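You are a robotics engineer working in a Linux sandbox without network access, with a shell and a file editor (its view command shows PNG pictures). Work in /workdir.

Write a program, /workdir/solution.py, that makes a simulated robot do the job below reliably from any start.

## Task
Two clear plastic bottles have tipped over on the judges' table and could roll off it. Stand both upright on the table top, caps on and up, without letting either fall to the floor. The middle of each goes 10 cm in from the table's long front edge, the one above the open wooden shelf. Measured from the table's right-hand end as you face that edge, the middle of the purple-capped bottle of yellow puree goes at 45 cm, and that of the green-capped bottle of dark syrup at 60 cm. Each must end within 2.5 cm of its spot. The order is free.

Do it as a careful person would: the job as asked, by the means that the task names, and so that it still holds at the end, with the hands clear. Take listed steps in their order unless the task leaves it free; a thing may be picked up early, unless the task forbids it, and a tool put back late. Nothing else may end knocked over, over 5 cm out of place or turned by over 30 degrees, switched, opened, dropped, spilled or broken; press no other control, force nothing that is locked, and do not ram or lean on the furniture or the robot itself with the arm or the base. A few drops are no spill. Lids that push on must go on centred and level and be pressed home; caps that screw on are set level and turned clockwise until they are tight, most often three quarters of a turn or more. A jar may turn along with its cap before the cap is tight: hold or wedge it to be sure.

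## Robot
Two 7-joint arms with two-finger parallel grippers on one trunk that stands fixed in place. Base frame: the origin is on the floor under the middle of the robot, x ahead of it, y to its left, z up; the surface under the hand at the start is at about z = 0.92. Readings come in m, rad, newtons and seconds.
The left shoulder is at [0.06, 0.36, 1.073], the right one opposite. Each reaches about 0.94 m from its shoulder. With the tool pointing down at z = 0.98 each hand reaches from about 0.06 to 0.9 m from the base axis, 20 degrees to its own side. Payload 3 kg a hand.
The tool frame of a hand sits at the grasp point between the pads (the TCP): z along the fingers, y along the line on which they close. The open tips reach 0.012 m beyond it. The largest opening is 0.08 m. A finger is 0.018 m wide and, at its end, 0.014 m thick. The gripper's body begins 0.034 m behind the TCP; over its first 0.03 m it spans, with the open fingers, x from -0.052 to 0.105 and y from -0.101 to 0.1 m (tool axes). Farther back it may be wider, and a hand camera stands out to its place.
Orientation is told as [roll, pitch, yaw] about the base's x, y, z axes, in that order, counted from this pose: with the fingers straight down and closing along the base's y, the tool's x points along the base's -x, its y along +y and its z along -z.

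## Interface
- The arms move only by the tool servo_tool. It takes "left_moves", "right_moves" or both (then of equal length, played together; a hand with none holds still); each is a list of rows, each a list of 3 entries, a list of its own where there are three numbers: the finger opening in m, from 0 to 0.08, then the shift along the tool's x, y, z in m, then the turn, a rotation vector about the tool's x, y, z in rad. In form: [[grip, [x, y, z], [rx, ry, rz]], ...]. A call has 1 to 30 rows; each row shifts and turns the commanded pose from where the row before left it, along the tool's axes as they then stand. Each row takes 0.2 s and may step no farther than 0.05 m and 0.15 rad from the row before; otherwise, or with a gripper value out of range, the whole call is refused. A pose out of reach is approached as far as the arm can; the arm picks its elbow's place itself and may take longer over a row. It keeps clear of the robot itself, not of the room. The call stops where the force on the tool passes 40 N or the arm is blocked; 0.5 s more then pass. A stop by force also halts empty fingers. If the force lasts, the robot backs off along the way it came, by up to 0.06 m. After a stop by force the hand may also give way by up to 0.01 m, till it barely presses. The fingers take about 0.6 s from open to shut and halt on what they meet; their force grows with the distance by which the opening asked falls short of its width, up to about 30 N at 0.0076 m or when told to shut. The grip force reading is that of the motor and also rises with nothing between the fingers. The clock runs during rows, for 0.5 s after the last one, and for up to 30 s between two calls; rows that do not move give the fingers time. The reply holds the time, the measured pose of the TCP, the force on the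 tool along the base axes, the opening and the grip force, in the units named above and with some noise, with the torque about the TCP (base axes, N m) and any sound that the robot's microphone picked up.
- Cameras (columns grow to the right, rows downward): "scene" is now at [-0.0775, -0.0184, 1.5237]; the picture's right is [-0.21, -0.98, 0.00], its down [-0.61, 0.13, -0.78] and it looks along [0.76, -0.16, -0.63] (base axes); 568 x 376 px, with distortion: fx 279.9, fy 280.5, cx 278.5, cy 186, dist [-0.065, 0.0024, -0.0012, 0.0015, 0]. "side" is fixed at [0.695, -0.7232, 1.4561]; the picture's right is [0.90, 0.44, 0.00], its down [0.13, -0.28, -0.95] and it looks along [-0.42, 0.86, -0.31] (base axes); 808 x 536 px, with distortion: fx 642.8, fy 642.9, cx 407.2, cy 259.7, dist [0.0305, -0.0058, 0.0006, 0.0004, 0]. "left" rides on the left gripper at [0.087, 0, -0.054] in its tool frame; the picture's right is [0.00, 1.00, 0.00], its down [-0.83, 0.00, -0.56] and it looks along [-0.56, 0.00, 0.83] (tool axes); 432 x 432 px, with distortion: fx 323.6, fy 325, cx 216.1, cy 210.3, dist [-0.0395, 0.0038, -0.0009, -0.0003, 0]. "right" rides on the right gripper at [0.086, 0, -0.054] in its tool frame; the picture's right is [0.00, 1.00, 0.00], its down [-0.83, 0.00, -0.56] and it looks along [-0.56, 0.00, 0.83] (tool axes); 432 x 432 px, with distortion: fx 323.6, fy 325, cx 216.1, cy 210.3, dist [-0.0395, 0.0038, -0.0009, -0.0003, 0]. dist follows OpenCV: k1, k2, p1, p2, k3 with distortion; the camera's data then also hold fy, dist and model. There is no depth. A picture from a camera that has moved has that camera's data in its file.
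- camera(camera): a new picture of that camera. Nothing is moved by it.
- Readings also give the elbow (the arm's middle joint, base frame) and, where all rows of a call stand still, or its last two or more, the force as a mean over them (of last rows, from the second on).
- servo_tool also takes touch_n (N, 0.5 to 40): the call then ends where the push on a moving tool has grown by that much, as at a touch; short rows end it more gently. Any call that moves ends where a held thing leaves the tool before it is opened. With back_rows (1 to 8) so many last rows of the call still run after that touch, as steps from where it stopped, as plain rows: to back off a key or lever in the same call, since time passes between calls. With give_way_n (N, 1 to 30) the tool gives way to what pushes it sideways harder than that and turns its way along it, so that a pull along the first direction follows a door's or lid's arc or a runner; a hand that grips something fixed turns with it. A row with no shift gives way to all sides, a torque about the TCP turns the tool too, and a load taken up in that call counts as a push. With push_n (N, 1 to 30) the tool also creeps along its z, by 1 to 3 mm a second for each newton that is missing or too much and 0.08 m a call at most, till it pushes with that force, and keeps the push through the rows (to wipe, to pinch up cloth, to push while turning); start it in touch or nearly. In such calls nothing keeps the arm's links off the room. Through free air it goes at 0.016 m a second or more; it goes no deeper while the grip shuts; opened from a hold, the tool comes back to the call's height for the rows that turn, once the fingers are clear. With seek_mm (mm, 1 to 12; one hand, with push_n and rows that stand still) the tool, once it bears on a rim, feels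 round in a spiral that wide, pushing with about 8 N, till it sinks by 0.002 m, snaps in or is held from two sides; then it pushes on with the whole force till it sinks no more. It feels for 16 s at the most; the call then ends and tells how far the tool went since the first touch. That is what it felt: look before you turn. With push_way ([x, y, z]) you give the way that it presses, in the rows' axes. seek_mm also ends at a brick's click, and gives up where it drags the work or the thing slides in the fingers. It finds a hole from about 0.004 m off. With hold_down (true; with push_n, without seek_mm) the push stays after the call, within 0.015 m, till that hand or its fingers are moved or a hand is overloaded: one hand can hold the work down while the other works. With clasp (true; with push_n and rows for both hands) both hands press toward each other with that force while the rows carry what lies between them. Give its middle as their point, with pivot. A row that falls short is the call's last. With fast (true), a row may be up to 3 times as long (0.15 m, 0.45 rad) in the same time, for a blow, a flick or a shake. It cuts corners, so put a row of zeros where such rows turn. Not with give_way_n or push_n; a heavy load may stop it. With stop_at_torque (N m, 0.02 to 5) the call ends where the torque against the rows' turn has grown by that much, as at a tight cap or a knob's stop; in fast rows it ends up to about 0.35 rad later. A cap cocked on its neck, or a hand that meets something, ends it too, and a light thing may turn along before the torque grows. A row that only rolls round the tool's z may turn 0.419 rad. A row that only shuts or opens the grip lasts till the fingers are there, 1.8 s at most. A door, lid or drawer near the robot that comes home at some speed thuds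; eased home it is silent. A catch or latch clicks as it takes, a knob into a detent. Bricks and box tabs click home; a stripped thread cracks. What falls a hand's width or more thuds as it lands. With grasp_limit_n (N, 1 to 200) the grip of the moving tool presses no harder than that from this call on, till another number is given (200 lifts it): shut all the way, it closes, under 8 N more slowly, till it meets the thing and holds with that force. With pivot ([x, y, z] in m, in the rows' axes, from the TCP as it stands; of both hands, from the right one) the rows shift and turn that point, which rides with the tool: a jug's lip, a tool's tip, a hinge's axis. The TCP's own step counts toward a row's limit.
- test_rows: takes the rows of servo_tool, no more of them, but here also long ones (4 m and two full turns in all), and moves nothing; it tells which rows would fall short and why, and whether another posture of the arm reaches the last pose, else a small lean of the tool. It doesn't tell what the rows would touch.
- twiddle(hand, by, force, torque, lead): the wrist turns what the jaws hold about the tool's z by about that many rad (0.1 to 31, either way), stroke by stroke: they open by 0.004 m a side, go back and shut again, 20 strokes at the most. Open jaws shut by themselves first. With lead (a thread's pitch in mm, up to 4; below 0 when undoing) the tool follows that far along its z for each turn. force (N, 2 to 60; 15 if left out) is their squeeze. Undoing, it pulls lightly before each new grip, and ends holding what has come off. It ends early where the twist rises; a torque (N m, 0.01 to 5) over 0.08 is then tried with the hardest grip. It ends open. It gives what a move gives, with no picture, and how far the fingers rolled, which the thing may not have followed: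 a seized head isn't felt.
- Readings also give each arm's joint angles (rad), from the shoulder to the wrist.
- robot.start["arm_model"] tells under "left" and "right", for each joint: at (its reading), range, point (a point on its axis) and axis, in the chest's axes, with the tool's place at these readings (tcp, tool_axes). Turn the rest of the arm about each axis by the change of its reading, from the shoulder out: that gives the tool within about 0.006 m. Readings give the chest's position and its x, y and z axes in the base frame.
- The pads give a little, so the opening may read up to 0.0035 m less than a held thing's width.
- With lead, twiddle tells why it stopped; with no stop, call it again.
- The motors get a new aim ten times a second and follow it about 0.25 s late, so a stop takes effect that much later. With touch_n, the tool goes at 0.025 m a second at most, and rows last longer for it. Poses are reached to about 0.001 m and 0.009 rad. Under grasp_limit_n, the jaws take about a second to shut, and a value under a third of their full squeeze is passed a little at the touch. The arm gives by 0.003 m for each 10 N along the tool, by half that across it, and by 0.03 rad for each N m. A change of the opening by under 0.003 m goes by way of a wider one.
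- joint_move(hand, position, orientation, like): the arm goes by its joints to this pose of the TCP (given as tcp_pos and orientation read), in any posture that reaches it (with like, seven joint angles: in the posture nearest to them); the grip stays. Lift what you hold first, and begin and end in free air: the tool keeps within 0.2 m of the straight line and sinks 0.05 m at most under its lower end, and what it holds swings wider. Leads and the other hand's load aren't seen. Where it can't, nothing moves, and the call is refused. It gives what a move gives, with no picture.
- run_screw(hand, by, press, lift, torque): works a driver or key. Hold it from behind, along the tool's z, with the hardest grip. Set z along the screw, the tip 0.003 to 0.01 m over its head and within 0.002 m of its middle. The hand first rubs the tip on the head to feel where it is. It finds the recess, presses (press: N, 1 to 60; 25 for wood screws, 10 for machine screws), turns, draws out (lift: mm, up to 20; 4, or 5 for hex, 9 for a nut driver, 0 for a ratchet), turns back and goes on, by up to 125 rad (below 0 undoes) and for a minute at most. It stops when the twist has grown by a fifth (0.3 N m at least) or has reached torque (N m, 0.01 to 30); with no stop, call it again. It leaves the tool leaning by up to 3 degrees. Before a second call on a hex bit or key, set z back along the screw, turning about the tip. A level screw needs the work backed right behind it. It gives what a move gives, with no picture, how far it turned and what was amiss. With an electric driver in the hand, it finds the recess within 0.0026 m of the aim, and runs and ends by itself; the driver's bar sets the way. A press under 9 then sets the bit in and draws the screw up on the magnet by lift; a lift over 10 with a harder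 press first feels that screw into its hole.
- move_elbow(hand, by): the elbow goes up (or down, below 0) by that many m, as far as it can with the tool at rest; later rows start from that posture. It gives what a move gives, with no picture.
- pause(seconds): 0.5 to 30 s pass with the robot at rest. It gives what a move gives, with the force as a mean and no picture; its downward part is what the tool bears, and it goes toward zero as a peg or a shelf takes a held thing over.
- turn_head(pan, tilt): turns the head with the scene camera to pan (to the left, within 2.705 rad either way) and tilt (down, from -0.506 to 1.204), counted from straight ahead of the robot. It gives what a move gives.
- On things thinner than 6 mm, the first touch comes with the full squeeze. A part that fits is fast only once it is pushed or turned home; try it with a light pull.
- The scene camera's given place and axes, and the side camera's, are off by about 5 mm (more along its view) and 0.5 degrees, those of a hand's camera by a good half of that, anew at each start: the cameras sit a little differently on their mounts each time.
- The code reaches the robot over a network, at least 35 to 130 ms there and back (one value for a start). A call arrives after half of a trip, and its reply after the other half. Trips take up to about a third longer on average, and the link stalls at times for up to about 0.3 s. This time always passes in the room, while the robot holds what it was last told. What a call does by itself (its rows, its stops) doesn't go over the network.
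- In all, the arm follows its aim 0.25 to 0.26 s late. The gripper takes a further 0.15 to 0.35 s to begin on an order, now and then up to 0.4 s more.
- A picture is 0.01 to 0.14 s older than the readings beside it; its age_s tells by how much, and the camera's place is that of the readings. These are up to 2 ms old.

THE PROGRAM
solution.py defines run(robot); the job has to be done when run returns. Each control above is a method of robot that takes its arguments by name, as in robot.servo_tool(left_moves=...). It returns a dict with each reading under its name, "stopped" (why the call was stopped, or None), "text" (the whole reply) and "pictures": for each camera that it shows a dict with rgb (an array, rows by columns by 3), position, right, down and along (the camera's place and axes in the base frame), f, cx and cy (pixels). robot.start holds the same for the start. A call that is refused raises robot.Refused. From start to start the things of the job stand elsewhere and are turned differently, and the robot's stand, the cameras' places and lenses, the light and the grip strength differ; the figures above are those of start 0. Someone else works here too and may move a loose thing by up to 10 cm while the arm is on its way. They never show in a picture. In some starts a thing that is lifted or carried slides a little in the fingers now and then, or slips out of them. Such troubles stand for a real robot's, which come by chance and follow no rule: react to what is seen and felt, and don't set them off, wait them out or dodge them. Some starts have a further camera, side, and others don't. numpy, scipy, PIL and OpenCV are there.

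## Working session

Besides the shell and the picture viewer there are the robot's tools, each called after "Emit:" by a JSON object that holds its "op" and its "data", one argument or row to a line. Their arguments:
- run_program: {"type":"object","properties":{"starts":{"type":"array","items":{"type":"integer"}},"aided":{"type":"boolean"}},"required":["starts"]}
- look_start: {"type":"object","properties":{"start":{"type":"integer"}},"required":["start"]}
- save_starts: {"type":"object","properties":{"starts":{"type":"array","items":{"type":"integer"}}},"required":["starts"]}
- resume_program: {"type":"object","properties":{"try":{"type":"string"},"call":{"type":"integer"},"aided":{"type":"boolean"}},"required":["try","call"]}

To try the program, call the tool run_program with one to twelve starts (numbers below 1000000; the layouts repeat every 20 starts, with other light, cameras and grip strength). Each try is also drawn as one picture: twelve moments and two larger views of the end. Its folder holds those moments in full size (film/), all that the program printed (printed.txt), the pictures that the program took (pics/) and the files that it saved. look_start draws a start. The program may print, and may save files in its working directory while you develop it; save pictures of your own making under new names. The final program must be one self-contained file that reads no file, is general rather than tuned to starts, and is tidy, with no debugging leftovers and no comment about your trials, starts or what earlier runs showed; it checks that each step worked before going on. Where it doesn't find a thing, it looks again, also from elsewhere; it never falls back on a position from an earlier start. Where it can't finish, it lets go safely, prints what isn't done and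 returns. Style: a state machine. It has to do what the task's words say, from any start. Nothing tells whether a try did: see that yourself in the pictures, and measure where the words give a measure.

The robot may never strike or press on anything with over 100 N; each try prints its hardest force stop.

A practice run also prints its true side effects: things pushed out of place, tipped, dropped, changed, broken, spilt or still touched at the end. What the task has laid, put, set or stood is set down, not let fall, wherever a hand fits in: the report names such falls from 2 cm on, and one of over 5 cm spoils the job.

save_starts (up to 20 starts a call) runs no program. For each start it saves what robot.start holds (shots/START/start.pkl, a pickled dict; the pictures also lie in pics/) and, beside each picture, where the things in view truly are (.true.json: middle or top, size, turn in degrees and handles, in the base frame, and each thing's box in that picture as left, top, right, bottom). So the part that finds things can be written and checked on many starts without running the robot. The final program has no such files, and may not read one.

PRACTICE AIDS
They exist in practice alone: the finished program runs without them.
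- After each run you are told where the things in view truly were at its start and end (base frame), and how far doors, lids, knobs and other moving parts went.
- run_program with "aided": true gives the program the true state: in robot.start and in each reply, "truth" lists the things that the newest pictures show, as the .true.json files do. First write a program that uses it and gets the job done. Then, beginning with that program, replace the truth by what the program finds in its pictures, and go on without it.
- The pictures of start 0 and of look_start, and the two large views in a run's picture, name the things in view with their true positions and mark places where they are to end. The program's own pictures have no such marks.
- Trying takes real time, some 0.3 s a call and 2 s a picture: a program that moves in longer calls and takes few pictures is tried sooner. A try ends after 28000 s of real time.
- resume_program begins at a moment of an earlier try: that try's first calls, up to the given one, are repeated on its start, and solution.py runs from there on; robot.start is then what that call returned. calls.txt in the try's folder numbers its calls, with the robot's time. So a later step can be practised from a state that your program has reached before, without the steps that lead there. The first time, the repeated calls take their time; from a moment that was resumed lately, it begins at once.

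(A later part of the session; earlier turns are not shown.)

```bash
cd /workdir; ls; ls dev; cat dev/mk.sh; cat dev/trace.py; wc dev/main.py
```

```text
dev
pics
runs
shots
solution.py
start0
base.py
data.py
e1.py
e2.py
e3.py
emu.py
kin.py
m.png
m_left.png
m_right.png
m_scene.png
m_side.png
main.py
mk.sh
mont.py
o1.txt
o2.txt
sm.py
summ.py
t1.py
t10.py
t11.py
t2.py
t3.py
t4.py
t5.py
t6.py
t7.py
t8.py
t9.py
trace.py
vis.py
z.png
#!/bin/bash
cd /workdir/dev; cat main.py "$@" > ../solution.py; python3 -c "import ast;ast.parse(open('../solution.py').read())"


# ---- dev tracing
import time as _time
def _log(*a):
    print(*a, file=open('log.txt', 'a'))
def _wrap(name):
    f = getattr(Job, name)
    def g(self):
        t = _time.process_time(); r = f(self); h = self.hand
        np.set_printoptions(precision=3, suppress=True, linewidth=200)
        _log(h.reply['time'], name, '->', r and r.name, 'cpu %.1f' % (_time.process_time() - t), h.pose.position, np.degrees([h.pose.heading, h.pose.lift]).round(), 'op', h.reading('opening'), 'elbow', h.reading('elbow'), 'q', h.reading('joint angles').round(2))
        if name == 'survey': _log('   ', self.table)
        if name == 'look': _log('   ', {c: (b.point(0.084), 'up' if b.standing else round(np.degrees(b.heading), 1)) for c, b in self.bottles.items()})
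        if name == 'plan' and r is State.APPROACH:
            m = self.move; _log('   ', m.colour, 'end', m.end, np.degrees([m.pick_heading, m.place_heading]).round(), round(m.turn_at, 2), m.grip.height, 'gap %.3f' % Planner(self.table, h).hand_gap(m, [b.spheres() for c, b in self.bottles.items() if c != m.colour]))
        return r
    setattr(Job, name, g)
for _s in State: _wrap(_s.name.lower())
_neck = neck_shift
def neck_shift(*a):
    r = _neck(*a); _log('      neck', None if r is None else (r * 1000).round(1)); return r
_fits = bottle_fits
def bottle_fits(v, t, c):
    r = list(_fits(v, t, c)); _log('      fits', c, sorted([(round(float(s), 2), 'U' if b.standing else 'L') for s, b in r])[::-1][:3]); return r
_servo = Hand.servo
def _servo2(self, rows, **o):
    r = _servo(self, rows, **o)
    heard = [x for x in self.reply['text'].split('\n') if 'heard' in x]
    if not r or heard: _log('      stop', self.reply['stopped'], heard, self.reading('force'), self.reading('tcp_pos'))
    return r
Hand.servo = _servo2
_reach = Hand.can_reach
def _reach2(self, route):
    r = _reach(self, route)
    if not r:
        rows = list(self.rows(subdivide([self.pose, *route], 1.0, 1.0)))
        _log('      unreachable', len(rows), self.robot.test_rows(**{f"{self.side}_moves": rows[:30]})['text'][:400].replace('\n', ' '))
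    return r
Hand.can_reach = _reach2
_load = Hand.load
def _load2(self):
    r = _load(self); _log('      load', r); return r
Hand.load = _load2
  909  4559 41324 dev/main.py
```

```bash
cd /workdir; sed -n 1,480p dev/main.py
```

```text
"""Stands two tipped-over bottles upright on their spots on the table.

The right hand's camera measures the table's corner; the left hand does the work. Every round
begins with a fresh look at both bottles and carries out one move, so a bottle that was moved,
slipped or came to stand off its spot is simply taken up again.
"""
from dataclasses import dataclass, replace
from enum import Enum, auto
from itertools import islice, product

import cv2
import numpy as np
from scipy import ndimage, optimize
from scipy.spatial.transform import Rotation

UP = np.array([0.0, 0.0, 1.0])
FINGERS_DOWN = np.diag([-1.0, 1.0, -1.0])

# The job, by cap colour and in working order. Places on the table are given as "along" (from
# the right-hand end) and "inward" (from the front edge).
NAMES = {"purple": "puree bottle", "green": "syrup bottle"}
SPOTS = {"purple": (0.45, 0.10), "green": (0.60, 0.10)}
GOOD_MISS, FAIR_MISS = 0.012, 0.019
MAX_ROUNDS = 16

# The table: the arm works low only over the free strip along the front edge.
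TABLE_Z = 0.92
FREE_DEPTH = 0.27
CLUTTER_TOP = TABLE_Z + 0.35
TRAVEL_HEIGHT = 0.28
LANE = 0.12

# Where the hand looks from: along, inward, height and turn. The first is its home.
LOOKOUTS = [(0.62, 0.0, 0.41, 0.0), (0.80, 0.0, 0.41, 0.0), (0.55, 0.0, 0.33, -0.7),
            (0.68, 0.08, 0.38, 0.0), (0.92, -0.02, 0.41, 0.5)]

# The bottles; heights are counted from the foot.
RADIUS = 0.029
LENGTH = 0.171
PROFILE = np.array([[0.0, 0.029], [0.108, 0.029], [0.144, 0.015], [0.157, 0.018]])
FILLED_TO = 0.095
RING_AT = 0.151
CAP_FROM = 0.154
CAP_MIDDLE = 0.163
CAP_RADIUS = 0.0178

# The working arm: palm and camera as boxes in tool axes, and an elbow-up posture to start from.
PALM_BOXES = [[[-0.045, -0.101, -0.110], [0.045, 0.101, -0.034]],
              [[0.045, -0.035, -0.110], [0.105, 0.035, -0.034]]]
FINGER_THICKNESS = 0.015
WRIST_RADIUS = 0.05
FOREARM_RADIUS = 0.065
ELBOW_UP = [0.65, -0.25, 0.45, 1.65, 0.1, 1.72, 1.1]
LEVEL_HEADINGS = np.radians([270.0, 262.0, 254.0, 280.0])
OPEN = 0.08
WAIST = 0.075
CARRY_HEIGHT = 0.016


def level(heading):
    return np.stack([np.cos(heading), np.sin(heading), np.zeros_like(heading)], axis=-1)


def unit(vectors):
    return vectors / (np.linalg.norm(vectors, axis=-1, keepdims=True) + 1e-12)


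def ramp(values, low, high):
    return np.clip((values - low) / (high - low), 0.0, 1.0)


def nearest_turn(angle, near, period=2 * np.pi):
    return angle + period * np.round((near - angle) / period)


# ---------------------------------------------------------------- Things and poses

@dataclass
class Table:
    """The table top: a point of its front edge (its right-hand end, if seen) and its turn."""
    corner: np.ndarray
    yaw: float
    end_seen: bool

    def point(self, along, inward, height=0.0):
        return (self.corner + np.multiply.outer(along, level(self.yaw + np.pi / 2))
                + np.multiply.outer(inward, level(self.yaw)) + height * UP)

    def along(self, points):
        return (points - self.corner) @ level(self.yaw + np.pi / 2)

    def inward(self, points):
        return (points - self.corner) @ level(self.yaw)


@dataclass
class Bottle:
    """Where a bottle is: the middle of its foot, and the way from there to its cap."""
    foot: np.ndarray
    axis: np.ndarray

    @classmethod
    def through(cls, point, height, axis):
        return cls(point - height * axis, axis)

    @property
    def standing(self):
        return self.axis[2] > 0.7

    @property
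    def heading(self):
        return np.arctan2(self.axis[1], self.axis[0])

    def point(self, height):
        return self.foot + np.multiply.outer(height, self.axis)

    def offset_from(self, other):
        """How far its foot or its cap is from that of another pose, at most."""
        ends = np.array([0.0, LENGTH])
        return np.linalg.norm(self.point(ends) - other.point(ends), axis=1).max()

    def spheres(self):
        heights = np.linspace(0.015, PROFILE[-1, 0], 12)
        return self.point(heights), np.interp(heights, *PROFILE.T)


@dataclass
class Pose:
    """A tool pose with a level closing line. With no lift the fingers point down and the
    camera's side toward the heading; with a quarter turn of lift the fingers point that way."""
    position: np.ndarray
    heading: float
    lift: float = 0.0

    @property
    def axes(self):
        ch, sh, cl, sl = np.cos(self.heading), np.sin(self.heading), np.cos(self.lift), np.sin(self.lift)
        return np.array([[ch * cl, sh, ch * sl], [sh * cl, -ch, sh * sl], [sl, 0.0, -cl]])

    def raised(self, height):
        return replace(self, position=self.position + height * UP)

    def backed(self, distance, toward_camera=0.0):
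        return replace(self, position=self.position + self.axes @ [toward_camera, 0.0, -distance])

    def is_near(self, other):
        return np.linalg.norm(self.position - other.position) < 0.01 and abs(self.heading - other.heading) < 0.1

    def in_tool(self, bottle):
        return Bottle((bottle.foot - self.position) @ self.axes, bottle.axis @ self.axes)

    def in_base(self, held):
        return Bottle(self.position + self.axes @ held.foot, self.axes @ held.axis)


def subdivide(route, step, turn):
    """The poses that lead from the first of a route to its last, in small steps."""
    for start, end in zip(route, route[1:]):
        shift, swing, tilt = end.position - start.position, end.heading - start.heading, end.lift - start.lift
        count = int(np.ceil(max(np.linalg.norm(shift) / step, np.hypot(swing, tilt) / turn) - 1e-6))
        for share in np.linspace(0, 1, count + 1)[1:]:
            yield Pose(start.position + share * shift, start.heading + share * swing, start.lift + share * tilt)


# ---------------------------------------------------------------- Seeing

class View:
    """A picture with its camera: projection, and colour measures that ignore the cast."""

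    def __init__(self, picture):
        self.origin = np.array(picture["position"], float)
        self.axes = np.array([picture["right"], picture["down"], picture["along"]], float)
        self.focal = np.array([picture["f"], picture.get("fy", picture["f"])])
        self.centre = np.array([picture["cx"], picture["cy"]])
        self.dist = np.array(picture.get("dist", np.zeros(5)), float)
        rgb = cv2.GaussianBlur(np.asarray(picture["rgb"], np.float32), (0, 0), 0.7)
        self.size = np.array(rgb.shape[1::-1])
        peak = rgb.max(axis=2)
        greys = rgb[(rgb.min(axis=2) > 0.65 * peak) & (peak > 35) & (peak < 235)]
        grey = np.median(greys, axis=0) if len(greys) > 500 else np.full(3, 100.0)
        self.rgb = (rgb / grey).astype(np.float32)
        red, green, blue = np.moveaxis(self.rgb, 2, 0)
        self.bright = self.rgb.max(axis=2)
        scale = self.bright + 0.1
        self.tints = {
            "purple": (np.minimum(red, blue) - green) / scale,
            "green": (green - np.maximum(red, blue)) / scale,
            "yellow": (np.minimum(red, green) - blue) / scale,
            "wood": np.minimum(red - blue, 2.5 * (red - green)) / scale,
        }

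    def mask(self, tint):
        return ramp(self.tints[tint], 0.10, 0.24)

    def project(self, points):
        """Pixels of points in the base frame; NaN for those that the lens can't see."""
        local = (points - self.origin) @ self.axes.T
        depth = np.where(local[..., 2] > 0.005, local[..., 2], np.nan)
        x, y = local[..., 0] / depth, local[..., 1] / depth
        k1, k2, p1, p2, k3 = self.dist
        r2 = x * x + y * y
        gain = np.where(r2 < 3.0, 1 + r2 * (k1 + r2 * (k2 + r2 * k3)), np.nan)
        u = x * gain + 2 * p1 * x * y + p2 * (r2 + 2 * x * x)
        v = y * gain + p1 * (r2 + 2 * y * y) + 2 * p2 * x * y
        return np.stack([u, v], axis=-1) * self.focal + self.centre

    def at_height(self, pixel, z):
        """The point at height z that a pixel shows, or None."""
        flat = ((pixel - self.centre) / self.focal).reshape(1, 1, 2)
        ray = unit(np.append(cv2.undistortPoints(flat, np.eye(3), self.dist), 1.0) @ self.axes)
        reach = (z - self.origin[2]) / ray[2] if ray[2] < -0.1 else -1.0
        return self.origin + reach * ray if reach > 0.03 else None

    def sample(self, image, points):
        """The image at these points of the base frame; NaN outside the picture."""
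        pixels = np.nan_to_num(self.project(points), nan=-9.0)
        layers = [ndimage.map_coordinates(layer, [pixels[..., 1], pixels[..., 0]], order=1, cval=np.nan)
                  for layer in np.moveaxis(np.atleast_3d(image), 2, 0)]
        return layers[0] if image.ndim == 2 else np.stack(layers, axis=-1)


def take_picture(robot, camera):
    return View(robot.camera(camera=camera)["pictures"][camera])


def find_table(view, depth):
    """The line, up to this depth ahead, where the wooden rim meets the grey top, or None."""
    xs = view.origin[0] + np.arange(-0.02, depth, 0.001)
    ys = view.origin[1] + np.arange(-1.0, 0.6, 0.004)
    grid = np.stack([*np.meshgrid(xs, ys), np.full((len(ys), len(xs)), TABLE_Z)], axis=-1)
    wood = view.sample(view.tints["wood"], grid)
    top = (np.abs(wood) < 0.15) & (view.sample(view.bright, grid) > 0.5)
    wood = np.nan_to_num(wood)
    step = np.roll(wood, 3, axis=1) - np.roll(wood, -3, axis=1)
    top_behind = np.roll(ndimage.uniform_filter1d(top.astype(float), 24, axis=1), -18, axis=1)
    peaks = (step == ndimage.maximum_filter1d(step, 15, axis=1)) & (step > 0.13) & (top_behind > 0.8)
    points = grid[:, 3:-30][peaks[:, 3:-30]]
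    if len(points) < 30:
        return None
    lines = []
    for yaw in np.radians(np.arange(-25, 25.1, 0.5)):
        inward = points @ level(yaw)
        near = np.abs(inward[:, None] - inward[::3]) < 0.003
        lines.append(points[near[:, near.sum(axis=0).argmax()]])
    points = max(lines, key=len)
    if len(points) < 30:
        return None
    slope, offset = np.polyfit(points[:, 1], points[:, 0], 1)
    right = points[:, 1].min()
    table = Table(np.array([offset + slope * right, right, TABLE_Z]), -np.arctan(slope), False)

    # The rim truly ends only where the top gives way to the floor beside it.
    along = np.arange(-0.03, 0.03, 0.001)
    strip = view.sample(view.rgb, table.point(along[:, None], np.arange(0.01, 0.10, 0.003)))
    beyond = view.sample(view.tints["wood"], table.point(np.arange(-0.05, -0.012, 0.002), -0.003))
    if np.isnan(strip).any() or np.isnan(beyond).any() or beyond.max() > 0.15:
        return table
    hue = np.median(strip / (strip.sum(axis=2, keepdims=True) + 1e-6), axis=1)
    change = np.linalg.norm(hue[6:] - hue[:-6], axis=1)
    end = along[3 + change.argmax()]
    if change.max() < 0.008 or abs(end) > 0.012:
        return table
    return Table(table.point(end, 0.0), table.yaw, True)


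def cap_match(view, mask, bottle):
    """Overlap (0 to 1) of the coloured pixels near the cap with the cap's expected outline."""
    first = unit(np.cross(bottle.axis, [0.3, 0.2, 0.6]))
    angles = np.linspace(0, 2 * np.pi, 32, endpoint=False)[:, None]
    circle = CAP_RADIUS * (np.cos(angles) * first + np.sin(angles) * np.cross(bottle.axis, first))
    pixels = view.project(np.vstack([bottle.point(end) + circle for end in (CAP_FROM, LENGTH)]))
    if not ((pixels >= 0) & (pixels <= view.size - 1)).all():
        return 0.0
    width = np.ptp(pixels, axis=0).max()
    low = np.maximum(pixels.min(axis=0) - 0.3 * width, 0).astype(int)
    high = np.minimum(pixels.max(axis=0) + 0.3 * width + 1, view.size).astype(int)
    hull = cv2.convexHull(pixels.astype(np.float32))[:, 0]
    inward = unit((np.roll(hull, -1, axis=0) - hull)[:, ::-1] * [-1, 1])
    where = np.stack(np.meshgrid(np.arange(low[0], high[0]), np.arange(low[1], high[1])), axis=-1)
    depth = (where @ inward.T - (hull * inward).sum(axis=1)).min(axis=2)
    inside = ramp(depth, -0.5, 0.5)
    seen = mask[low[1]:high[1], low[0]:high[0]] * (depth > -0.25 * width)
    common = (inside * seen).sum()
    return float(common / (inside.sum() + seen.sum() - common + 1e-9))


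def body_match(view, likeness, cap, axes):
    """For each axis, how well the filled part of a bottle behind this cap stands out."""
    heights = np.linspace(0.012, FILLED_TO if axes[0, 2] > 0.7 else 0.140, 33)
    radii = np.interp(heights, *PROFILE.T)[:, None]
    spine = cap + (heights - CAP_MIDDLE)[:, None] * axes[:, None]
    side = unit(np.cross(axes[:, None], spine - view.origin))

    def strip(image, offset):
        return view.sample(image, spine + offset * side)

    inner = [strip(likeness, share * radii) for share in (-0.8, -0.4, 0.0, 0.4, 0.8)]
    outer = [strip(likeness, sign * (radii + gap)) for sign in (-1, 1) for gap in (0.003, 0.008)]
    stands_out = np.nan_to_num(np.mean(inner, axis=0) - np.mean(outer, axis=0)).mean(axis=1)
    sharp = 0.0
    for sign in (-1, 1):
        within, beside = (strip(view.rgb, sign * (radii + gap)) for gap in (-0.003, 0.001))
        step = np.linalg.norm(within - beside, axis=-1) / np.linalg.norm(within + beside + 0.2, axis=-1)
        sharp = sharp + np.nan_to_num(np.minimum(step / 0.25, 1.0)).mean(axis=1) / 2
    return 0.6 * stands_out + 0.4 * sharp


def bottle_fits(view, table, colour):
    """Scored poses, lying and standing, for every patch of this cap colour."""
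    mask = view.mask(colour)
    filling = view.mask("yellow") if colour == "purple" else ramp(view.bright, 0.8, 0.5)
    likeness = np.maximum.reduce([mask, filling, ramp(view.rgb.min(axis=2), 1.3, 1.7)])

    def refined(guess):
        def moved(change):
            axis = UP if guess.standing else level(guess.heading + 10 * change[2])
            return Bottle.through(guess.point(CAP_MIDDLE) + [*change[:2], 0.0], CAP_MIDDLE, axis)

        def misfit(change):
            bottle = moved(change)
            body = body_match(view, likeness, bottle.point(CAP_MIDDLE), bottle.axis[None])[0]
            return -0.6 * cap_match(view, mask, bottle) - 0.4 * body

        simplex = np.vstack([np.zeros(3), 0.003 * np.eye(3)])
        result = optimize.minimize(misfit, simplex[0], method="Nelder-Mead",
                                   options={"initial_simplex": simplex, "xatol": 2e-4, "fatol": 2e-3})
        return -result.fun, moved(result.x)

    patches, count = ndimage.label(ndimage.binary_opening(mask > 0.5, np.ones((3, 3))))
    stances = ((CAP_MIDDLE, UP[None]), (RADIUS, level(np.radians(np.arange(0, 360, 3.0)))))
    for index, (height, axes) in product(range(1, count + 1), stances):
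        cap = view.at_height(np.argwhere(patches == index).mean(axis=0)[::-1], TABLE_Z + height)
        if cap is None or not (-0.1 < table.inward(cap) < 0.45 and table.along(cap) > -0.1):
            continue
        guess = Bottle.through(cap, CAP_MIDDLE, axes[body_match(view, likeness, cap, axes).argmax()])
        if cap_match(view, mask, guess) > 0.35:
            yield refined(guess)


def find_bottle(view, table, colour):
    """The pose of the bottle with this cap colour, or None."""
    score, bottle = max(bottle_fits(view, table, colour), key=lambda fit: fit[0], default=(0.0, None))
    return bottle if score > 0.6 else None


def neck_shift(view, colour, expected):
    """From close by: how far the cap and its ring are from where they are expected (along the
    bottle, sideways, toward the camera), or None if they aren't there."""
    toward = view.origin - expected.point(RING_AT)
    toward -= (toward @ expected.axis) * expected.axis
    frame = np.array([expected.axis, unit(np.cross(expected.axis, toward)), unit(toward)])
    flank = np.arccos(CAP_RADIUS / max(np.linalg.norm(toward), 2 * CAP_RADIUS))

    def arc(rises, radius, angles):
        return [[RING_AT + rise, radius * np.sin(angle), radius * np.cos(angle)]
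                for rise, angle in product(rises, angles)]

    front, flanks = np.radians(np.linspace(-45, 45, 6)), [-flank, flank]
    on_cap, on_ring, below_ring = [0.0058], [-0.0003, 0.0], [-0.002, -0.0045]
    coloured = arc([0.0], 0.0169, front) + arc(on_cap, 0.0167, flanks) + arc(on_ring, 0.0162, flanks)
    plain = arc(below_ring, 0.0178, front[::2]) + arc(on_cap, 0.0189, flanks) + arc(on_ring, 0.0184, flanks)
    steps = np.meshgrid(np.arange(-30, 16.0), np.arange(-16, 17.0), np.arange(-16, 11.0, 2))
    shifts = 0.001 * np.stack(steps, axis=-1).reshape(-1, 1, 3)
    mask = view.mask(colour)
    hits, misses = (np.nan_to_num(view.sample(mask, expected.foot + (shifts + points) @ frame), nan=0.5)
                    for points in (coloured, plain))
    scores = hits.mean(axis=1) - misses.mean(axis=1)
    return shifts[scores > scores.max() - 0.05].mean(axis=(0, 1)) if scores.max() > 0.6 else None


# ---------------------------------------------------------------- Planning

@dataclass(frozen=True)
class Grip:
    """A way to hold a bottle: how far from its foot, its width there, the opening and the force."""
    height: float
    width: float
    opening: float
    force: float

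    def pose(self, bottle, heading):
        """The tool round the bottle: level if it stands, else from above and in line with it."""
        if bottle.standing:
            return Pose(bottle.point(self.height), heading, np.pi / 2).backed(0.002)
        return Pose(bottle.point(self.height), nearest_turn(bottle.heading, heading, np.pi)).backed(0.002)

    def hand_boxes(self):
        sides = (self.opening / 2, -self.opening / 2 - FINGER_THICKNESS)
        fingers = [[[-0.009, y, -0.034], [0.009, y + FINGER_THICKNESS, 0.012]] for y in sides]
        return np.array(fingers + PALM_BOXES)


# The body is held lightly, so that it comes off the pads. The cap serves to draw a lying bottle
# out of a place where the hand doesn't fit round its body.
BY_BODY = Grip(WAIST, 2 * RADIUS, OPEN, 14.0)
BY_CAP = Grip(CAP_MIDDLE, 2 * CAP_RADIUS, 0.05, 22.0)


def way_out(grip):
    """From a grip: a little back, just clear of the bottle, over it, and up to travel height."""
    share = np.clip(grip.lift / (np.pi / 2), 0.0, 1.0)
    over = grip.backed(0.12 - 0.05 * share, 0.04 + 0.08 * share)
    high = Pose(np.append(over.position[:2], TABLE_Z + TRAVEL_HEIGHT), grip.heading - grip.lift / 3, grip.lift / 3)
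    return [grip.backed(0.014), grip.backed(0.055, 0.025), over, high]


@dataclass
class Move:
    """One bottle taken from start to end. A lying one is turned in the lane, at turn_at."""
    table: Table
    colour: str
    start: Bottle
    end: Bottle
    grip: Grip
    pick_heading: float
    place_heading: float
    turn_at: float

    @property
    def pick(self):
        return self.grip.pose(self.start, self.pick_heading)

    @property
    def place(self):
        return self.grip.pose(self.end, self.place_heading)

    @property
    def held(self):
        return self.pick.in_tool(self.start)

    @property
    def neck_in_view(self):
        return self.grip is BY_BODY and self.held.axis[0] > 0

    def legs(self):
        """The carry, in legs that each end with the bottle fit to be set down."""
        lifted, above = self.pick.raised(CARRY_HEIGHT), self.place.raised(CARRY_HEIGHT)
        if self.start.standing:
            return [[lifted, above]]
        waist = self.held.point(WAIST)

        def in_lane(heading, lift):
            height = WAIST * np.sin(lift) + RADIUS * np.cos(lift) + CARRY_HEIGHT
            pose = Pose(self.table.point(self.turn_at, LANE, height), heading, lift)
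            return replace(pose, position=pose.position - pose.axes @ waist)

        if self.end.standing:
            # The swing comes before most of the tilt, which keeps the wrist over the free strip.
            late_swing = np.clip(above.heading - lifted.heading, -np.pi / 3, np.pi / 3)
            turn = [in_lane(above.heading - late_swing * ramp(lift, 0.9, 0.0), lift)
                    for lift in np.linspace(0, np.pi / 2, 6)]
        else:
            turn = [in_lane(heading, 0.0) for heading in np.linspace(lifted.heading, above.heading, 6)]
        return [[lifted, in_lane(lifted.heading, 0.0)], turn, [above]]

    def route(self):
        """All of it: the way in, the carry and the way out."""
        carry = [self.pick, *sum(self.legs(), []), self.place]
        return way_out(self.pick)[::-1] + [self.pick], carry, [self.place] + way_out(self.place)


class ArmModel:
    """Foresees the postures in which the arm follows a route: it moves its joints the least."""

    def __init__(self, start, side):
        model = start["arm_model"][side]
        chest, chest_axes = np.array(start["chest position"]), np.array(start["chest axes"])
        self.angles = np.array(model["at"])
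        self.low, self.high = np.array(model["range"]).T
        self.points = chest + np.array(model["point"]) @ chest_axes
        self.joint_axes = unit(np.array(model["axis"]) @ chest_axes)
        self.tcp = chest + np.array(model["tcp"]) @ chest_axes
        self.tool_axes = (np.array(model["tool_axes"]) @ chest_axes).T

    def place(self, angles):
        """The TCP, the tool's axes, and each joint's point and axis."""
        turns = Rotation.from_rotvec(self.joint_axes * (angles - self.angles)[:, None]).as_matrix()
        turned, shift, points, axes = np.eye(3), np.zeros(3), [], []
        for point, axis, turn in zip(self.points, self.joint_axes, turns):
            points.append(turned @ point + shift)
```

```bash
cd /workdir; sed -n 480,1000p dev/main.py
```

```text
            points.append(turned @ point + shift)
            axes.append(turned @ axis)
            turned = turned @ turn
            shift = points[-1] - turned @ point
        return turned @ self.tcp + shift, turned @ self.tool_axes, np.array(points), np.array(axes)

    def follow(self, angles, route):
        """Points along the forearm and the joints' whole travel, or None near a joint's limit."""
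        forearm, travel = [], 0.0
        for pose in subdivide(route, 0.02, 0.06):
            tcp, tool_axes, points, axes = self.place(angles)
            jacobian = np.hstack([np.cross(axes, tcp - points), axes]).T
            error = np.append(pose.position - tcp, Rotation.from_matrix(pose.axes @ tool_axes.T).as_rotvec())
            change = np.linalg.lstsq(jacobian, error, rcond=None)[0]
            angles, travel = angles + change, travel + np.linalg.norm(change)
            if np.abs(change).max() > 0.45 or np.minimum(angles - self.low, self.high - angles).min() < 0.04:
                return None
            forearm.append(np.linspace(points[4], points[3], 6))
        return np.array(forearm), travel


class Planner:
    """Finds a move that takes a bottle to its spot, or else one that makes room for that."""

    def __init__(self, table, hand):
        self.table = table
        self.hand = hand
        self.blocked_picks = []

    def next_move(self, bottles, colour):
        spot = Bottle(self.table.point(*SPOTS[colour]), UP)
        move = self.best(bottles, colour, spot, BY_BODY)
        for grip, (mover, parked) in product((BY_BODY, BY_CAP), self.parking_places(bottles)):
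            if move is not None:
                break
            if (any(self.options(bottles, mover, parked, grip))
                    and any(self.options({**bottles, mover: parked}, colour, spot, BY_BODY, 0.015))):
                move = self.best(bottles, mover, parked, grip)
        return move

    def best(self, bottles, colour, end, grip):
        ranked = sorted(self.options(bottles, colour, end, grip), key=lambda option: option[0])
        return next((move for _, move in ranked if self.hand.can_reach(sum(move.route(), []))), None)

    def parking_places(self, bottles):
        """Other places in the lane, nearest first; a lying bottle is laid so it can't roll off."""
        places = []
        for colour, bottle in bottles.items():
            for along in SPOTS[colour][0] + np.arange(-0.05, 0.4, 0.05):
                parked = (Bottle(self.table.point(along, LANE), UP) if bottle.standing else Bottle.through(
                    self.table.point(along, LANE, RADIUS), WAIST, level(self.table.yaw + np.pi)))
                places.append((parked.offset_from(bottle), colour, parked))
        return [place[1:] for place in sorted(places, key=lambda place: place[0]) if place[0] > 0.03]

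    def moves(self, colour, start, end, grip):
        first, last = (self.table.along(bottle.point(WAIST)) for bottle in (start, end))
        level_headings = self.table.yaw + LEVEL_HEADINGS
        capward, footward = (nearest_turn(start.heading + flip, 0.6 * np.pi) for flip in (0.0, np.pi))
        if start.standing:
            ways = [(heading, heading, first) for heading in level_headings if grip is BY_BODY]
        elif end.standing:
            ways = product([capward], level_headings, [first, last, last + 0.06, last + 0.12, last + 0.2])
        else:
            ways = [(pick, self.table.yaw + place, turn_at) for turn_at in (last, first)
                    for pick, place in ((capward, np.pi), (footward, 0.0))]
        for way in ways:
            move = Move(self.table, colour, start, end, grip, *way)
            if not any(move.pick.is_near(pose) for pose in self.blocked_picks):
                yield move

    def options(self, bottles, colour, end, grip, least_gap=0.004):
        """The moves to this end that touch nothing; short, smooth and roomy ones cost the least."""
        others = [bottle.spheres() for other, bottle in bottles.items() if other != colour]
        for move in self.moves(colour, bottles[colour], end, grip):
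            gap = self.hand_gap(move, others)
            if gap < least_gap:
                continue
            arm = self.hand.model.follow(self.hand.reading("joint angles"), sum(move.route(), [self.hand.pose]))
            if arm is None:
                continue
            forearm, travel = arm
            gap = min(gap, self.gap(forearm, FOREARM_RADIUS, others))
            if gap >= least_gap and forearm[..., 2].min() > TABLE_Z + FOREARM_RADIUS + 0.03:
                yield 0.1 * travel + 10 * max(0.0, 0.05 - gap), move

    def gap(self, points, radii, others, clutter=True):
        """The least gap from spheres to the other bottles; below zero if they leave the strip."""
        behind = np.minimum(self.table.inward(points) - FREE_DEPTH, CLUTTER_TOP - points[..., 2]) + radii
        if clutter and behind.max() > 0:
            return -behind.max()
        gaps = [(np.linalg.norm(points[..., None, :] - centres, axis=-1) - sizes).min(axis=-1) - radii
                for centres, sizes in others]
        return np.min(gaps, initial=np.inf)

    def hand_gap(self, move, others):
        """The least gap that the hand, its wrist and its load keep during a move."""
        way_in, carry, way_back = (list(subdivide(part, 0.025, 0.2)) for part in move.route())
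        positions = np.array([pose.position for pose in way_in + carry + way_back])[:, None]
        axes = np.array([pose.axes for pose in way_in + carry + way_back])

        def in_base(points):
            return positions + np.asarray(points) @ axes.transpose(0, 2, 1)

        boxes = move.grip.hand_boxes()
        load, load_radii = move.held.spheres()
        gaps = [
            self.gap(in_base([corner for box in boxes for corner in product(*box.T)]), 0.0, others),
            self.gap(in_base([[0.0, 0.0, -depth] for depth in (0.13, 0.17, 0.21)]), WRIST_RADIUS, others),
            self.gap(in_base(load)[len(way_in):-len(way_back)], load_radii - 0.006, others, clutter=False),
        ]
        for centres, sizes in others:
            local = ((centres - positions) @ axes)[:, :, None]
            outside = np.maximum(np.maximum(boxes[:, 0] - local, local - boxes[:, 1]), 0.0)
            gaps.append((np.linalg.norm(outside, axis=3) - sizes[:, None]).min())
        return min(gaps)


# ---------------------------------------------------------------- Moving

class Hand:
    """One arm, with the pose and the opening that it was last told."""

    def __init__(self, robot, side):
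        self.robot = robot
        self.side = side
        self.model = ArmModel(robot.start, side)
        self.reply = robot.start
        self.opening = OPEN
        self.pose = Pose(np.zeros(3), np.pi)
        self.take_over_reading()

    def reading(self, name):
        return np.array(self.reply[f"{self.side}_{name}"])

    def holds(self, width):
        return self.opening == 0.0 and abs(self.reading("opening") - width) < 0.008

    def take_over_reading(self):
        turned = Rotation.from_euler("xyz", self.reading("orientation")).as_matrix()
        self.axes = axes = turned @ FINGERS_DOWN
        heading = nearest_turn(np.arctan2(axes[0, 1], -axes[1, 1]), self.pose.heading)
        self.pose = Pose(self.reading("tcp_pos"), heading, np.arctan2(axes[2, 0], -axes[2, 2]))

    def rows(self, poses):
        position, axes = self.pose.position, self.axes
        for pose in poses:
            turn = Rotation.from_matrix(axes.T @ pose.axes).as_rotvec()
            yield [self.opening, ((pose.position - position) @ axes).tolist(), turn.tolist()]
            position, axes = pose.position, pose.axes

    def servo(self, rows, **options):
        self.reply = self.robot.servo_tool(**{f"{self.side}_moves": list(rows)}, **options)
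        return self.reply["stopped"] is None

    def can_reach(self, route):
        rows = list(self.rows(subdivide([self.pose, *route], 1.0, 1.0)))
        return "every row is in reach" in self.robot.test_rows(**{f"{self.side}_moves": rows[:30]})["text"]

    def move(self, *route, step=0.03, turn=0.1, **options):
        """Goes through these poses; tells whether it got to the last without being stopped."""
        poses = subdivide([self.pose, *route], step, turn)
        while batch := list(islice(poses, 30)):
            arrived = self.servo(self.rows(batch), **options)
            if not arrived or np.linalg.norm(self.reading("tcp_pos") - batch[-1].position) > 0.015:
                self.take_over_reading()
                return False
            self.pose, self.axes = batch[-1], batch[-1].axes
        return True

    def straighten(self):
        """Takes the elbow-up posture at the present pose, as the elbow drifts from move to move."""
        orientation = Rotation.from_matrix(self.axes @ FINGERS_DOWN).as_euler("xyz")
        try:
            self.reply = self.robot.joint_move(hand=self.side, position=self.pose.position.tolist(),
                                               orientation=orientation.tolist(), like=ELBOW_UP)
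        except self.robot.Refused:
            self.reply = self.robot.move_elbow(hand=self.side, by=0.2)
        self.take_over_reading()

    def fingers(self, opening, **options):
        self.opening = opening
        self.servo([[opening, [0, 0, 0], [0, 0, 0]]], **options)

    def rest(self):
        self.reply = self.robot.pause(seconds=0.5)
        self.take_over_reading()

    def load(self):
        """The weight that the tool bears."""
        self.rest()
        return -self.reading("mean force")[2]

    def look(self):
        self.rest()
        return take_picture(self.robot, self.side)


# ---------------------------------------------------------------- The job

class State(Enum):
    SURVEY = auto()
    LOOK = auto()
    PLAN = auto()
    APPROACH = auto()
    GRASP = auto()
    CARRY = auto()
    SET_DOWN = auto()
    RELEASE = auto()
    WITHDRAW = auto()
    FINISH = auto()


class Job:
    """The state machine: each state is a method that returns the next state."""

    def __init__(self, robot):
        self.robot = robot
        self.hand = Hand(robot, "left")
        self.scout = Hand(robot, "right")
        self.table = None
        self.planner = None
        self.bottles = {}
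        self.move = None
        self.neck_when_gripped = None
        self.leave_from = None
        self.rounds = 0
        self.times_stood = dict.fromkeys(SPOTS, 0)

    def run(self):
        state = State.SURVEY
        while state is not None:
            state = getattr(self, state.name.lower())()

    def survey(self):
        """Follows the table's front edge to the right, up to its corner."""
        edge = self.rough_edge()
        if edge is None:
            return State.FINISH
        spot, first_sighting = self.scout.pose.position, None
        for height in (0.35, 0.35, 0.35, 0.42, 0.30, 0.42, 0.30):
            self.scout.move(Pose(edge.point(edge.along(spot), 0.0, height), edge.yaw + np.pi))
            seen = find_table(self.scout.look(), 0.25)
            if seen is None or abs(edge.inward(seen.corner)) > 0.05:
                spot = edge.point(edge.along(spot) + 0.1, 0.0)
                continue
            if first_sighting is None:
                first_sighting = seen.point(seen.along(spot), 0.0)
            if seen.end_seen:
                run = first_sighting - seen.corner
                self.table = replace(seen, yaw=np.arctan2(-run[0], run[1])) if run[1] > 0.25 else seen
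                self.planner = Planner(self.table, self.hand)
                self.scout.move(Pose(self.table.point(-0.05, 0.05, 0.40), edge.yaw + np.pi))
                return State.LOOK
            edge, spot = seen, seen.point(-0.08, 0.0)
        return State.FINISH

    def rough_edge(self):
        edge = find_table(View(self.robot.start["pictures"]["scene"]), 0.75)
        for pan, tilt in ((0.0, 0.85), (0.35, 0.85), (-0.35, 0.85), (0.0, 0.6)):
            if edge is None:
                self.robot.turn_head(pan=pan, tilt=tilt)
                edge = find_table(take_picture(self.robot, "scene"), 0.75)
        return edge

    def look(self):
        """Finds both bottles afresh, from as many lookouts as that takes, and ends at home."""
        lookouts = [Pose(self.table.point(*place), self.table.yaw + np.pi + turn) for *place, turn in LOOKOUTS]
        self.bottles = {}
        for lookout in lookouts:
            self.hand.move(lookout)
            self.bottles.update(self.bottles_in(self.hand.look()))
            if len(self.bottles) == len(SPOTS):
                break
        self.hand.move(lookouts[0])
        self.hand.straighten()
        return State.PLAN

    def bottles_in(self, view):
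        found = {colour: find_bottle(view, self.table, colour) for colour in SPOTS}
        return {colour: bottle for colour, bottle in found.items() if bottle is not None}

    def miss(self, colour):
        """How far a bottle stands from its spot; endless if it lies or wasn't found."""
        bottle = self.bottles.get(colour)
        if bottle is None or not bottle.standing:
            return np.inf
        return np.linalg.norm(bottle.foot - self.table.point(*SPOTS[colour]))

    def plan(self):
        """Chooses the next move, for the first bottle that isn't on its spot and can be helped."""
        self.rounds += 1
        for colour in SPOTS:
            allowed = GOOD_MISS if self.times_stood[colour] < 2 else FAIR_MISS
            if self.rounds <= MAX_ROUNDS and colour in self.bottles and self.miss(colour) > allowed:
                self.move = self.planner.next_move(self.bottles, colour)
                if self.move is not None:
                    return State.APPROACH
        return State.FINISH

    def trouble(self, what, state):
        print(f"{NAMES[self.move.colour]}: {what}")
        return state

    def neck(self, bottle):
        """The neck's shift from that pose, or None; no shift if this grip can't see the neck."""
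        if not self.move.neck_in_view:
            return np.zeros(3)
        return neck_shift(self.hand.look(), self.move.colour, bottle)

    def other_has_moved(self, seen):
        return any(bottle.standing == self.bottles[colour].standing
                   and np.linalg.norm(bottle.point(CAP_MIDDLE) - self.bottles[colour].point(CAP_MIDDLE)) > 0.035
                   for colour, bottle in seen.items() if colour != self.move.colour and colour in self.bottles)

    def approach(self):
        """Puts the open fingers round the bottle, checking at each stage that it is still there."""
        move, hand = self.move, self.hand
        self.leave_from = move.pick
        *_, over, high = way_out(move.pick)
        hand.opening = move.grip.opening
        if not hand.move(high, over):
            self.planner.blocked_picks.append(move.pick)
            return self.trouble("the way to it was blocked", State.WITHDRAW)
        seen = self.bottles_in(hand.look())
        if move.colour not in seen or seen[move.colour].offset_from(move.start) > 0.02 or self.other_has_moved(seen):
            return self.trouble("things are not where they were", State.WITHDRAW)
        move.start = seen[move.colour]
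        self.leave_from = move.pick
        for pose in (way_out(move.pick)[1], move.pick):
            if not hand.move(pose, step=0.015, touch_n=5):
                self.planner.blocked_picks.append(move.pick)
                return self.trouble("the hand met something", State.WITHDRAW)
            shift = self.neck(move.start)
            if shift is None or abs(shift[0]) > 0.016 or abs(shift[1]) > 0.008:
                return self.trouble("it is not between the fingers", State.WITHDRAW)
        return State.GRASP

    def grasp(self):
        self.hand.fingers(0.0, grasp_limit_n=self.move.grip.force)
        self.neck_when_gripped = self.neck(self.move.start)
        if not self.hand.holds(self.move.grip.width) or self.neck_when_gripped is None:
            return self.trouble("the grip missed", State.WITHDRAW)
        return State.CARRY

    def carry(self):
        """Carries the bottle low over the table, and checks after each leg how it sits."""
        move, hand, sag = self.move, self.hand, 0.0
        for leg in move.legs():
            arrived = hand.move(*(pose.raised(sag) for pose in leg), step=0.012, turn=0.06)
            neck = self.neck(hand.pose.in_base(move.held))
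            self.leave_from = hand.pose
            if not hand.holds(move.grip.width):
                return self.trouble("it slipped out", State.WITHDRAW)
            if not arrived:
                return self.trouble("the carry was stopped", State.SET_DOWN)
            if neck is None or abs(neck[2] - self.neck_when_gripped[2]) > 0.008:
                return self.trouble("it slid in the fingers", State.SET_DOWN)
            if self.other_has_moved(self.bottles_in(take_picture(self.robot, "scene"))):
                return self.trouble("the other bottle has moved", State.SET_DOWN)
            sag = max(0.0, self.neck_when_gripped[0] - neck[0]) * np.sin(hand.pose.lift)
        return State.SET_DOWN

    def set_down(self):
        """Lowers the bottle till the table bears its weight."""
        hand = self.hand
        carried = hand.pose.in_base(self.move.held)
        lowest = carried.foot[2] - RADIUS * np.linalg.norm(carried.axis[:2])
        bottom = hand.pose.raised(TABLE_Z - lowest - (0.018 if carried.standing else 0.008))
        for _ in range(3):
            hand.move(bottom, step=0.003, touch_n=3)
            borne = hand.load() < 1.2
            self.leave_from = hand.pose
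            if not hand.holds(self.move.grip.width):
                return self.trouble("it slipped out", State.WITHDRAW)
            if borne:
                return State.RELEASE
        return self.trouble("the table wasn't felt", State.RELEASE)

    def release(self):
        """Lets go in stages. A standing bottle that follows a finger is steadied and let go again."""
        rest = self.hand.pose
        bottle = rest.in_base(self.move.held)
        if bottle.standing:
            self.times_stood[self.move.colour] += 1
            for _ in range(6):
                if self.comes_free(rest, bottle):
                    break
                self.trouble("it follows a finger", State.RELEASE)
                self.hand.move(rest, step=0.003, touch_n=5)
                self.hand.fingers(0.0, grasp_limit_n=5)
        return State.WITHDRAW

    def comes_free(self, rest, bottle):
        before = self.neck(bottle)
        for opening, pose in ((2 * RADIUS + 0.010, rest), (OPEN, way_out(rest)[0])):
            self.hand.fingers(opening)
            self.hand.move(pose, step=0.001)
            now = self.neck(bottle)
            if before is not None and now is not None and (np.abs(now - before)[1:] > [0.0035, 0.009]).any():
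                return False
        return True

    def withdraw(self):
        """Opens, backs slowly away from the bottle, and rises."""
        hand = self.hand
        hand.fingers(self.move.grip.opening)
        for pose, step in zip(way_out(self.leave_from), (0.001, 0.005, 0.02, 0.03)):
            if pose.position[2] > hand.pose.position[2] - 0.003:
                hand.move(pose, step=step)
        hand.opening = OPEN
        return State.LOOK

    def finish(self):
        if self.table is None:
            print("Not done: the table's corner wasn't found, so neither bottle was moved.")
            return None
        for colour, name in NAMES.items():
            miss = self.miss(colour)
            if colour not in self.bottles:
                print(f"Not done: the {name} wasn't found.")
            elif miss == np.inf:
                print(f"Not done: the {name} is still lying.")
            else:
                verdict = "Done" if miss <= FAIR_MISS else "Not done"
                print(f"{verdict}: the {name} stands {1000 * miss:.0f} mm from its spot.")
        return None


def run(robot):
    Job(robot).run()
```

```bash
cd /workdir; dev/mk.sh trace.py; ls runs | tail -5; cat dev/summ.py
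```

```text
011_start26
011_start27
011_start31
011_start32
011_start40
import json,pickle,glob,sys
import numpy as np
for i in range(20):
    d=pickle.load(open(f'shots/{i}/start.pkl','rb'))
    th={}
    for f in glob.glob(f'shots/{i}/pics/*.true.json'):
        for t in json.load(open(f))['things']:
            th[(t['name'],tuple(t.get('centre',t.get('top'))))]=t
    print('---',i,list(d['pictures']),d['left_tcp_pos'],d['right_tcp_pos'],d['head pan, tilt'], d['pictures']['scene']['position'])
    for (n,c),t in sorted(th.items()):
        if 'bottle' in n or 'lid' in n or 'edge' in n or 'cloche' in n or i==0:
            print('   ',n,c,t['size'],t['yaw'],t.get('tilt'))
```

Emit:
{"op": "run_program", "data": {
  "starts": [52,41,53]
}}

```text
start 52: the program ran to its end; ended at 208 s after 143 calls; force stops 0; side effects: none; picture: runs/012_start52/film.png
truly, at the start (base frame, m): puree bottle middle [0.367, 0.053, 0.949], turned -90.0 degrees; table front edge top [0.335, 0.38, 0.92], turned -90.0 degrees; syrup bottle middle [0.391, 0.197, 0.949], turned -85.0 degrees; round-knob glass cloche middle [0.618, -0.196, 1.05], turned -90.0 degrees; diffuser cover middle [0.565, 0.139, 1.055], turned -90.0 degrees; wide-knob glass cloche middle [0.591, 0.334, 1.126], turned -90.0 degrees; diffuser cover middle [0.567, 0.309, 1.055], turned -90.0 degrees
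truly, at the end (base frame, m): puree bottle middle [0.308, -0.153, 1.004], turned -91.0 degrees; table front edge top [0.335, 0.38, 0.92], turned -90.0 degrees; syrup bottle middle [0.307, -0.001, 1.004], turned -31.0 degrees; lid middle [0.307, -0.001, 1.083], turned -31.0 degrees; lid middle [0.308, -0.153, 1.083], turned -91.0 degrees
truly, parts that move: second mist switch turns from 0 (shut) to 50 (open) degrees: 50 at the start, 50 to 50 on the way, 50 at the end; first mist switch turns from 0 (shut) to 50 (open) degrees: 50 at the start, 50 to 50 on the way, 50 at the end
puree bottle: it slid in the fingers
puree bottle: the table wasn't felt
Done: the puree bottle stands 2 mm from its spot.
Done: the syrup bottle stands 1 mm from its spot.

start 41: the program ran to its end; ended at 169 s after 108 calls; force stops 0; side effects: none; picture: runs/012_start41/film.png
truly, at the start (base frame, m): puree bottle middle [0.367, -0.046, 0.949], turned -90.0 degrees; table front edge top [0.335, 0.28, 0.92], turned -90.0 degrees; syrup bottle middle [0.391, 0.096, 0.949], turned -85.0 degrees; round-knob glass cloche middle [0.618, -0.296, 1.05], turned -90.0 degrees; diffuser cover middle [0.565, 0.039, 1.055], turned -90.0 degrees; wide-knob glass cloche middle [0.591, 0.234, 1.126], turned -90.0 degrees; diffuser cover middle [0.567, 0.209, 1.055], turned -90.0 degrees
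truly, at the end (base frame, m): puree bottle middle [0.307, -0.253, 1.004], turned -90.0 degrees; table front edge top [0.335, 0.28, 0.92], turned -90.0 degrees; syrup bottle middle [0.307, -0.103, 1.004], turned -31.0 degrees; lid middle [0.307, -0.103, 1.083], turned -31.0 degrees; lid middle [0.307, -0.253, 1.083], turned -90.0 degrees
truly, parts that move: second mist switch turns from 0 (shut) to 50 (open) degrees: 50 at the start, 50 to 50 on the way, 50 at the end; first mist switch turns from 0 (shut) to 50 (open) degrees: 50 at the start, 50 to 50 on the way, 50 at the end
Done: the puree bottle stands 1 mm from its spot.
Done: the syrup bottle stands 2 mm from its spot.

start 53: the program ran to its end; ended at 165 s after 108 calls; force stops 0; side effects: none; picture: runs/012_start53/film.png
truly, at the start (base frame, m): puree bottle middle [0.367, 0.054, 0.949], turned -90.0 degrees; table front edge top [0.335, 0.38, 0.92], turned -90.0 degrees; syrup bottle middle [0.391, 0.196, 0.949], turned -85.0 degrees; wide-knob glass cloche middle [0.591, 0.334, 1.126], turned -90.0 degrees; diffuser cover middle [0.567, 0.309, 1.055], turned -90.0 degrees; diffuser cover middle [0.565, 0.139, 1.055], turned -90.0 degrees; round-knob glass cloche middle [0.618, -0.196, 1.05], turned -90.0 degrees; mist diffuser middle [0.567, 0.309, 1.034], turned -90.0 degrees; aroma glass middle [0.564, 0.391, 1.044], turned -90.0 degrees; aroma glass middle [0.649, 0.31, 1.044], turned -90.0 degrees; aroma glass middle [0.613, 0.393, 1.044], turned -90.0 degrees; aroma glass middle [0.649, 0.359, 1.044], turned -90.0 degrees; mist diffuser middle [0.565, 0.139, 1.034], turned -90.0 degrees; first mist switch middle [0.487, 0.33, 0.97], turned to 50.0 degrees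 (shut 0.0, open 50.0); second mist switch middle [0.487, 0.13, 0.97], turned to 50.0 degrees (shut 0.0, open 50.0); black vapour stand middle [0.596, 0.23, 0.963], turned -90.0 degrees
truly, at the end (base frame, m): puree bottle middle [0.308, -0.153, 1.004], turned -91.0 degrees; table front edge top [0.335, 0.38, 0.92], turned -90.0 degrees; syrup bottle middle [0.309, -0.002, 1.004], turned -29.0 degrees; lid middle [0.309, -0.002, 1.083], turned -29.0 degrees; lid middle [0.308, -0.153, 1.083], turned -91.0 degrees
truly, parts that move: first mist switch turns from 0 (shut) to 50 (open) degrees: 50 at the start, 50 to 50 on the way, 50 at the end; second mist switch turns from 0 (shut) to 50 (open) degrees: 50 at the start, 50 to 50 on the way, 50 at the end
Done: the puree bottle stands 7 mm from its spot.
Done: the syrup bottle stands 5 mm from its spot.
```

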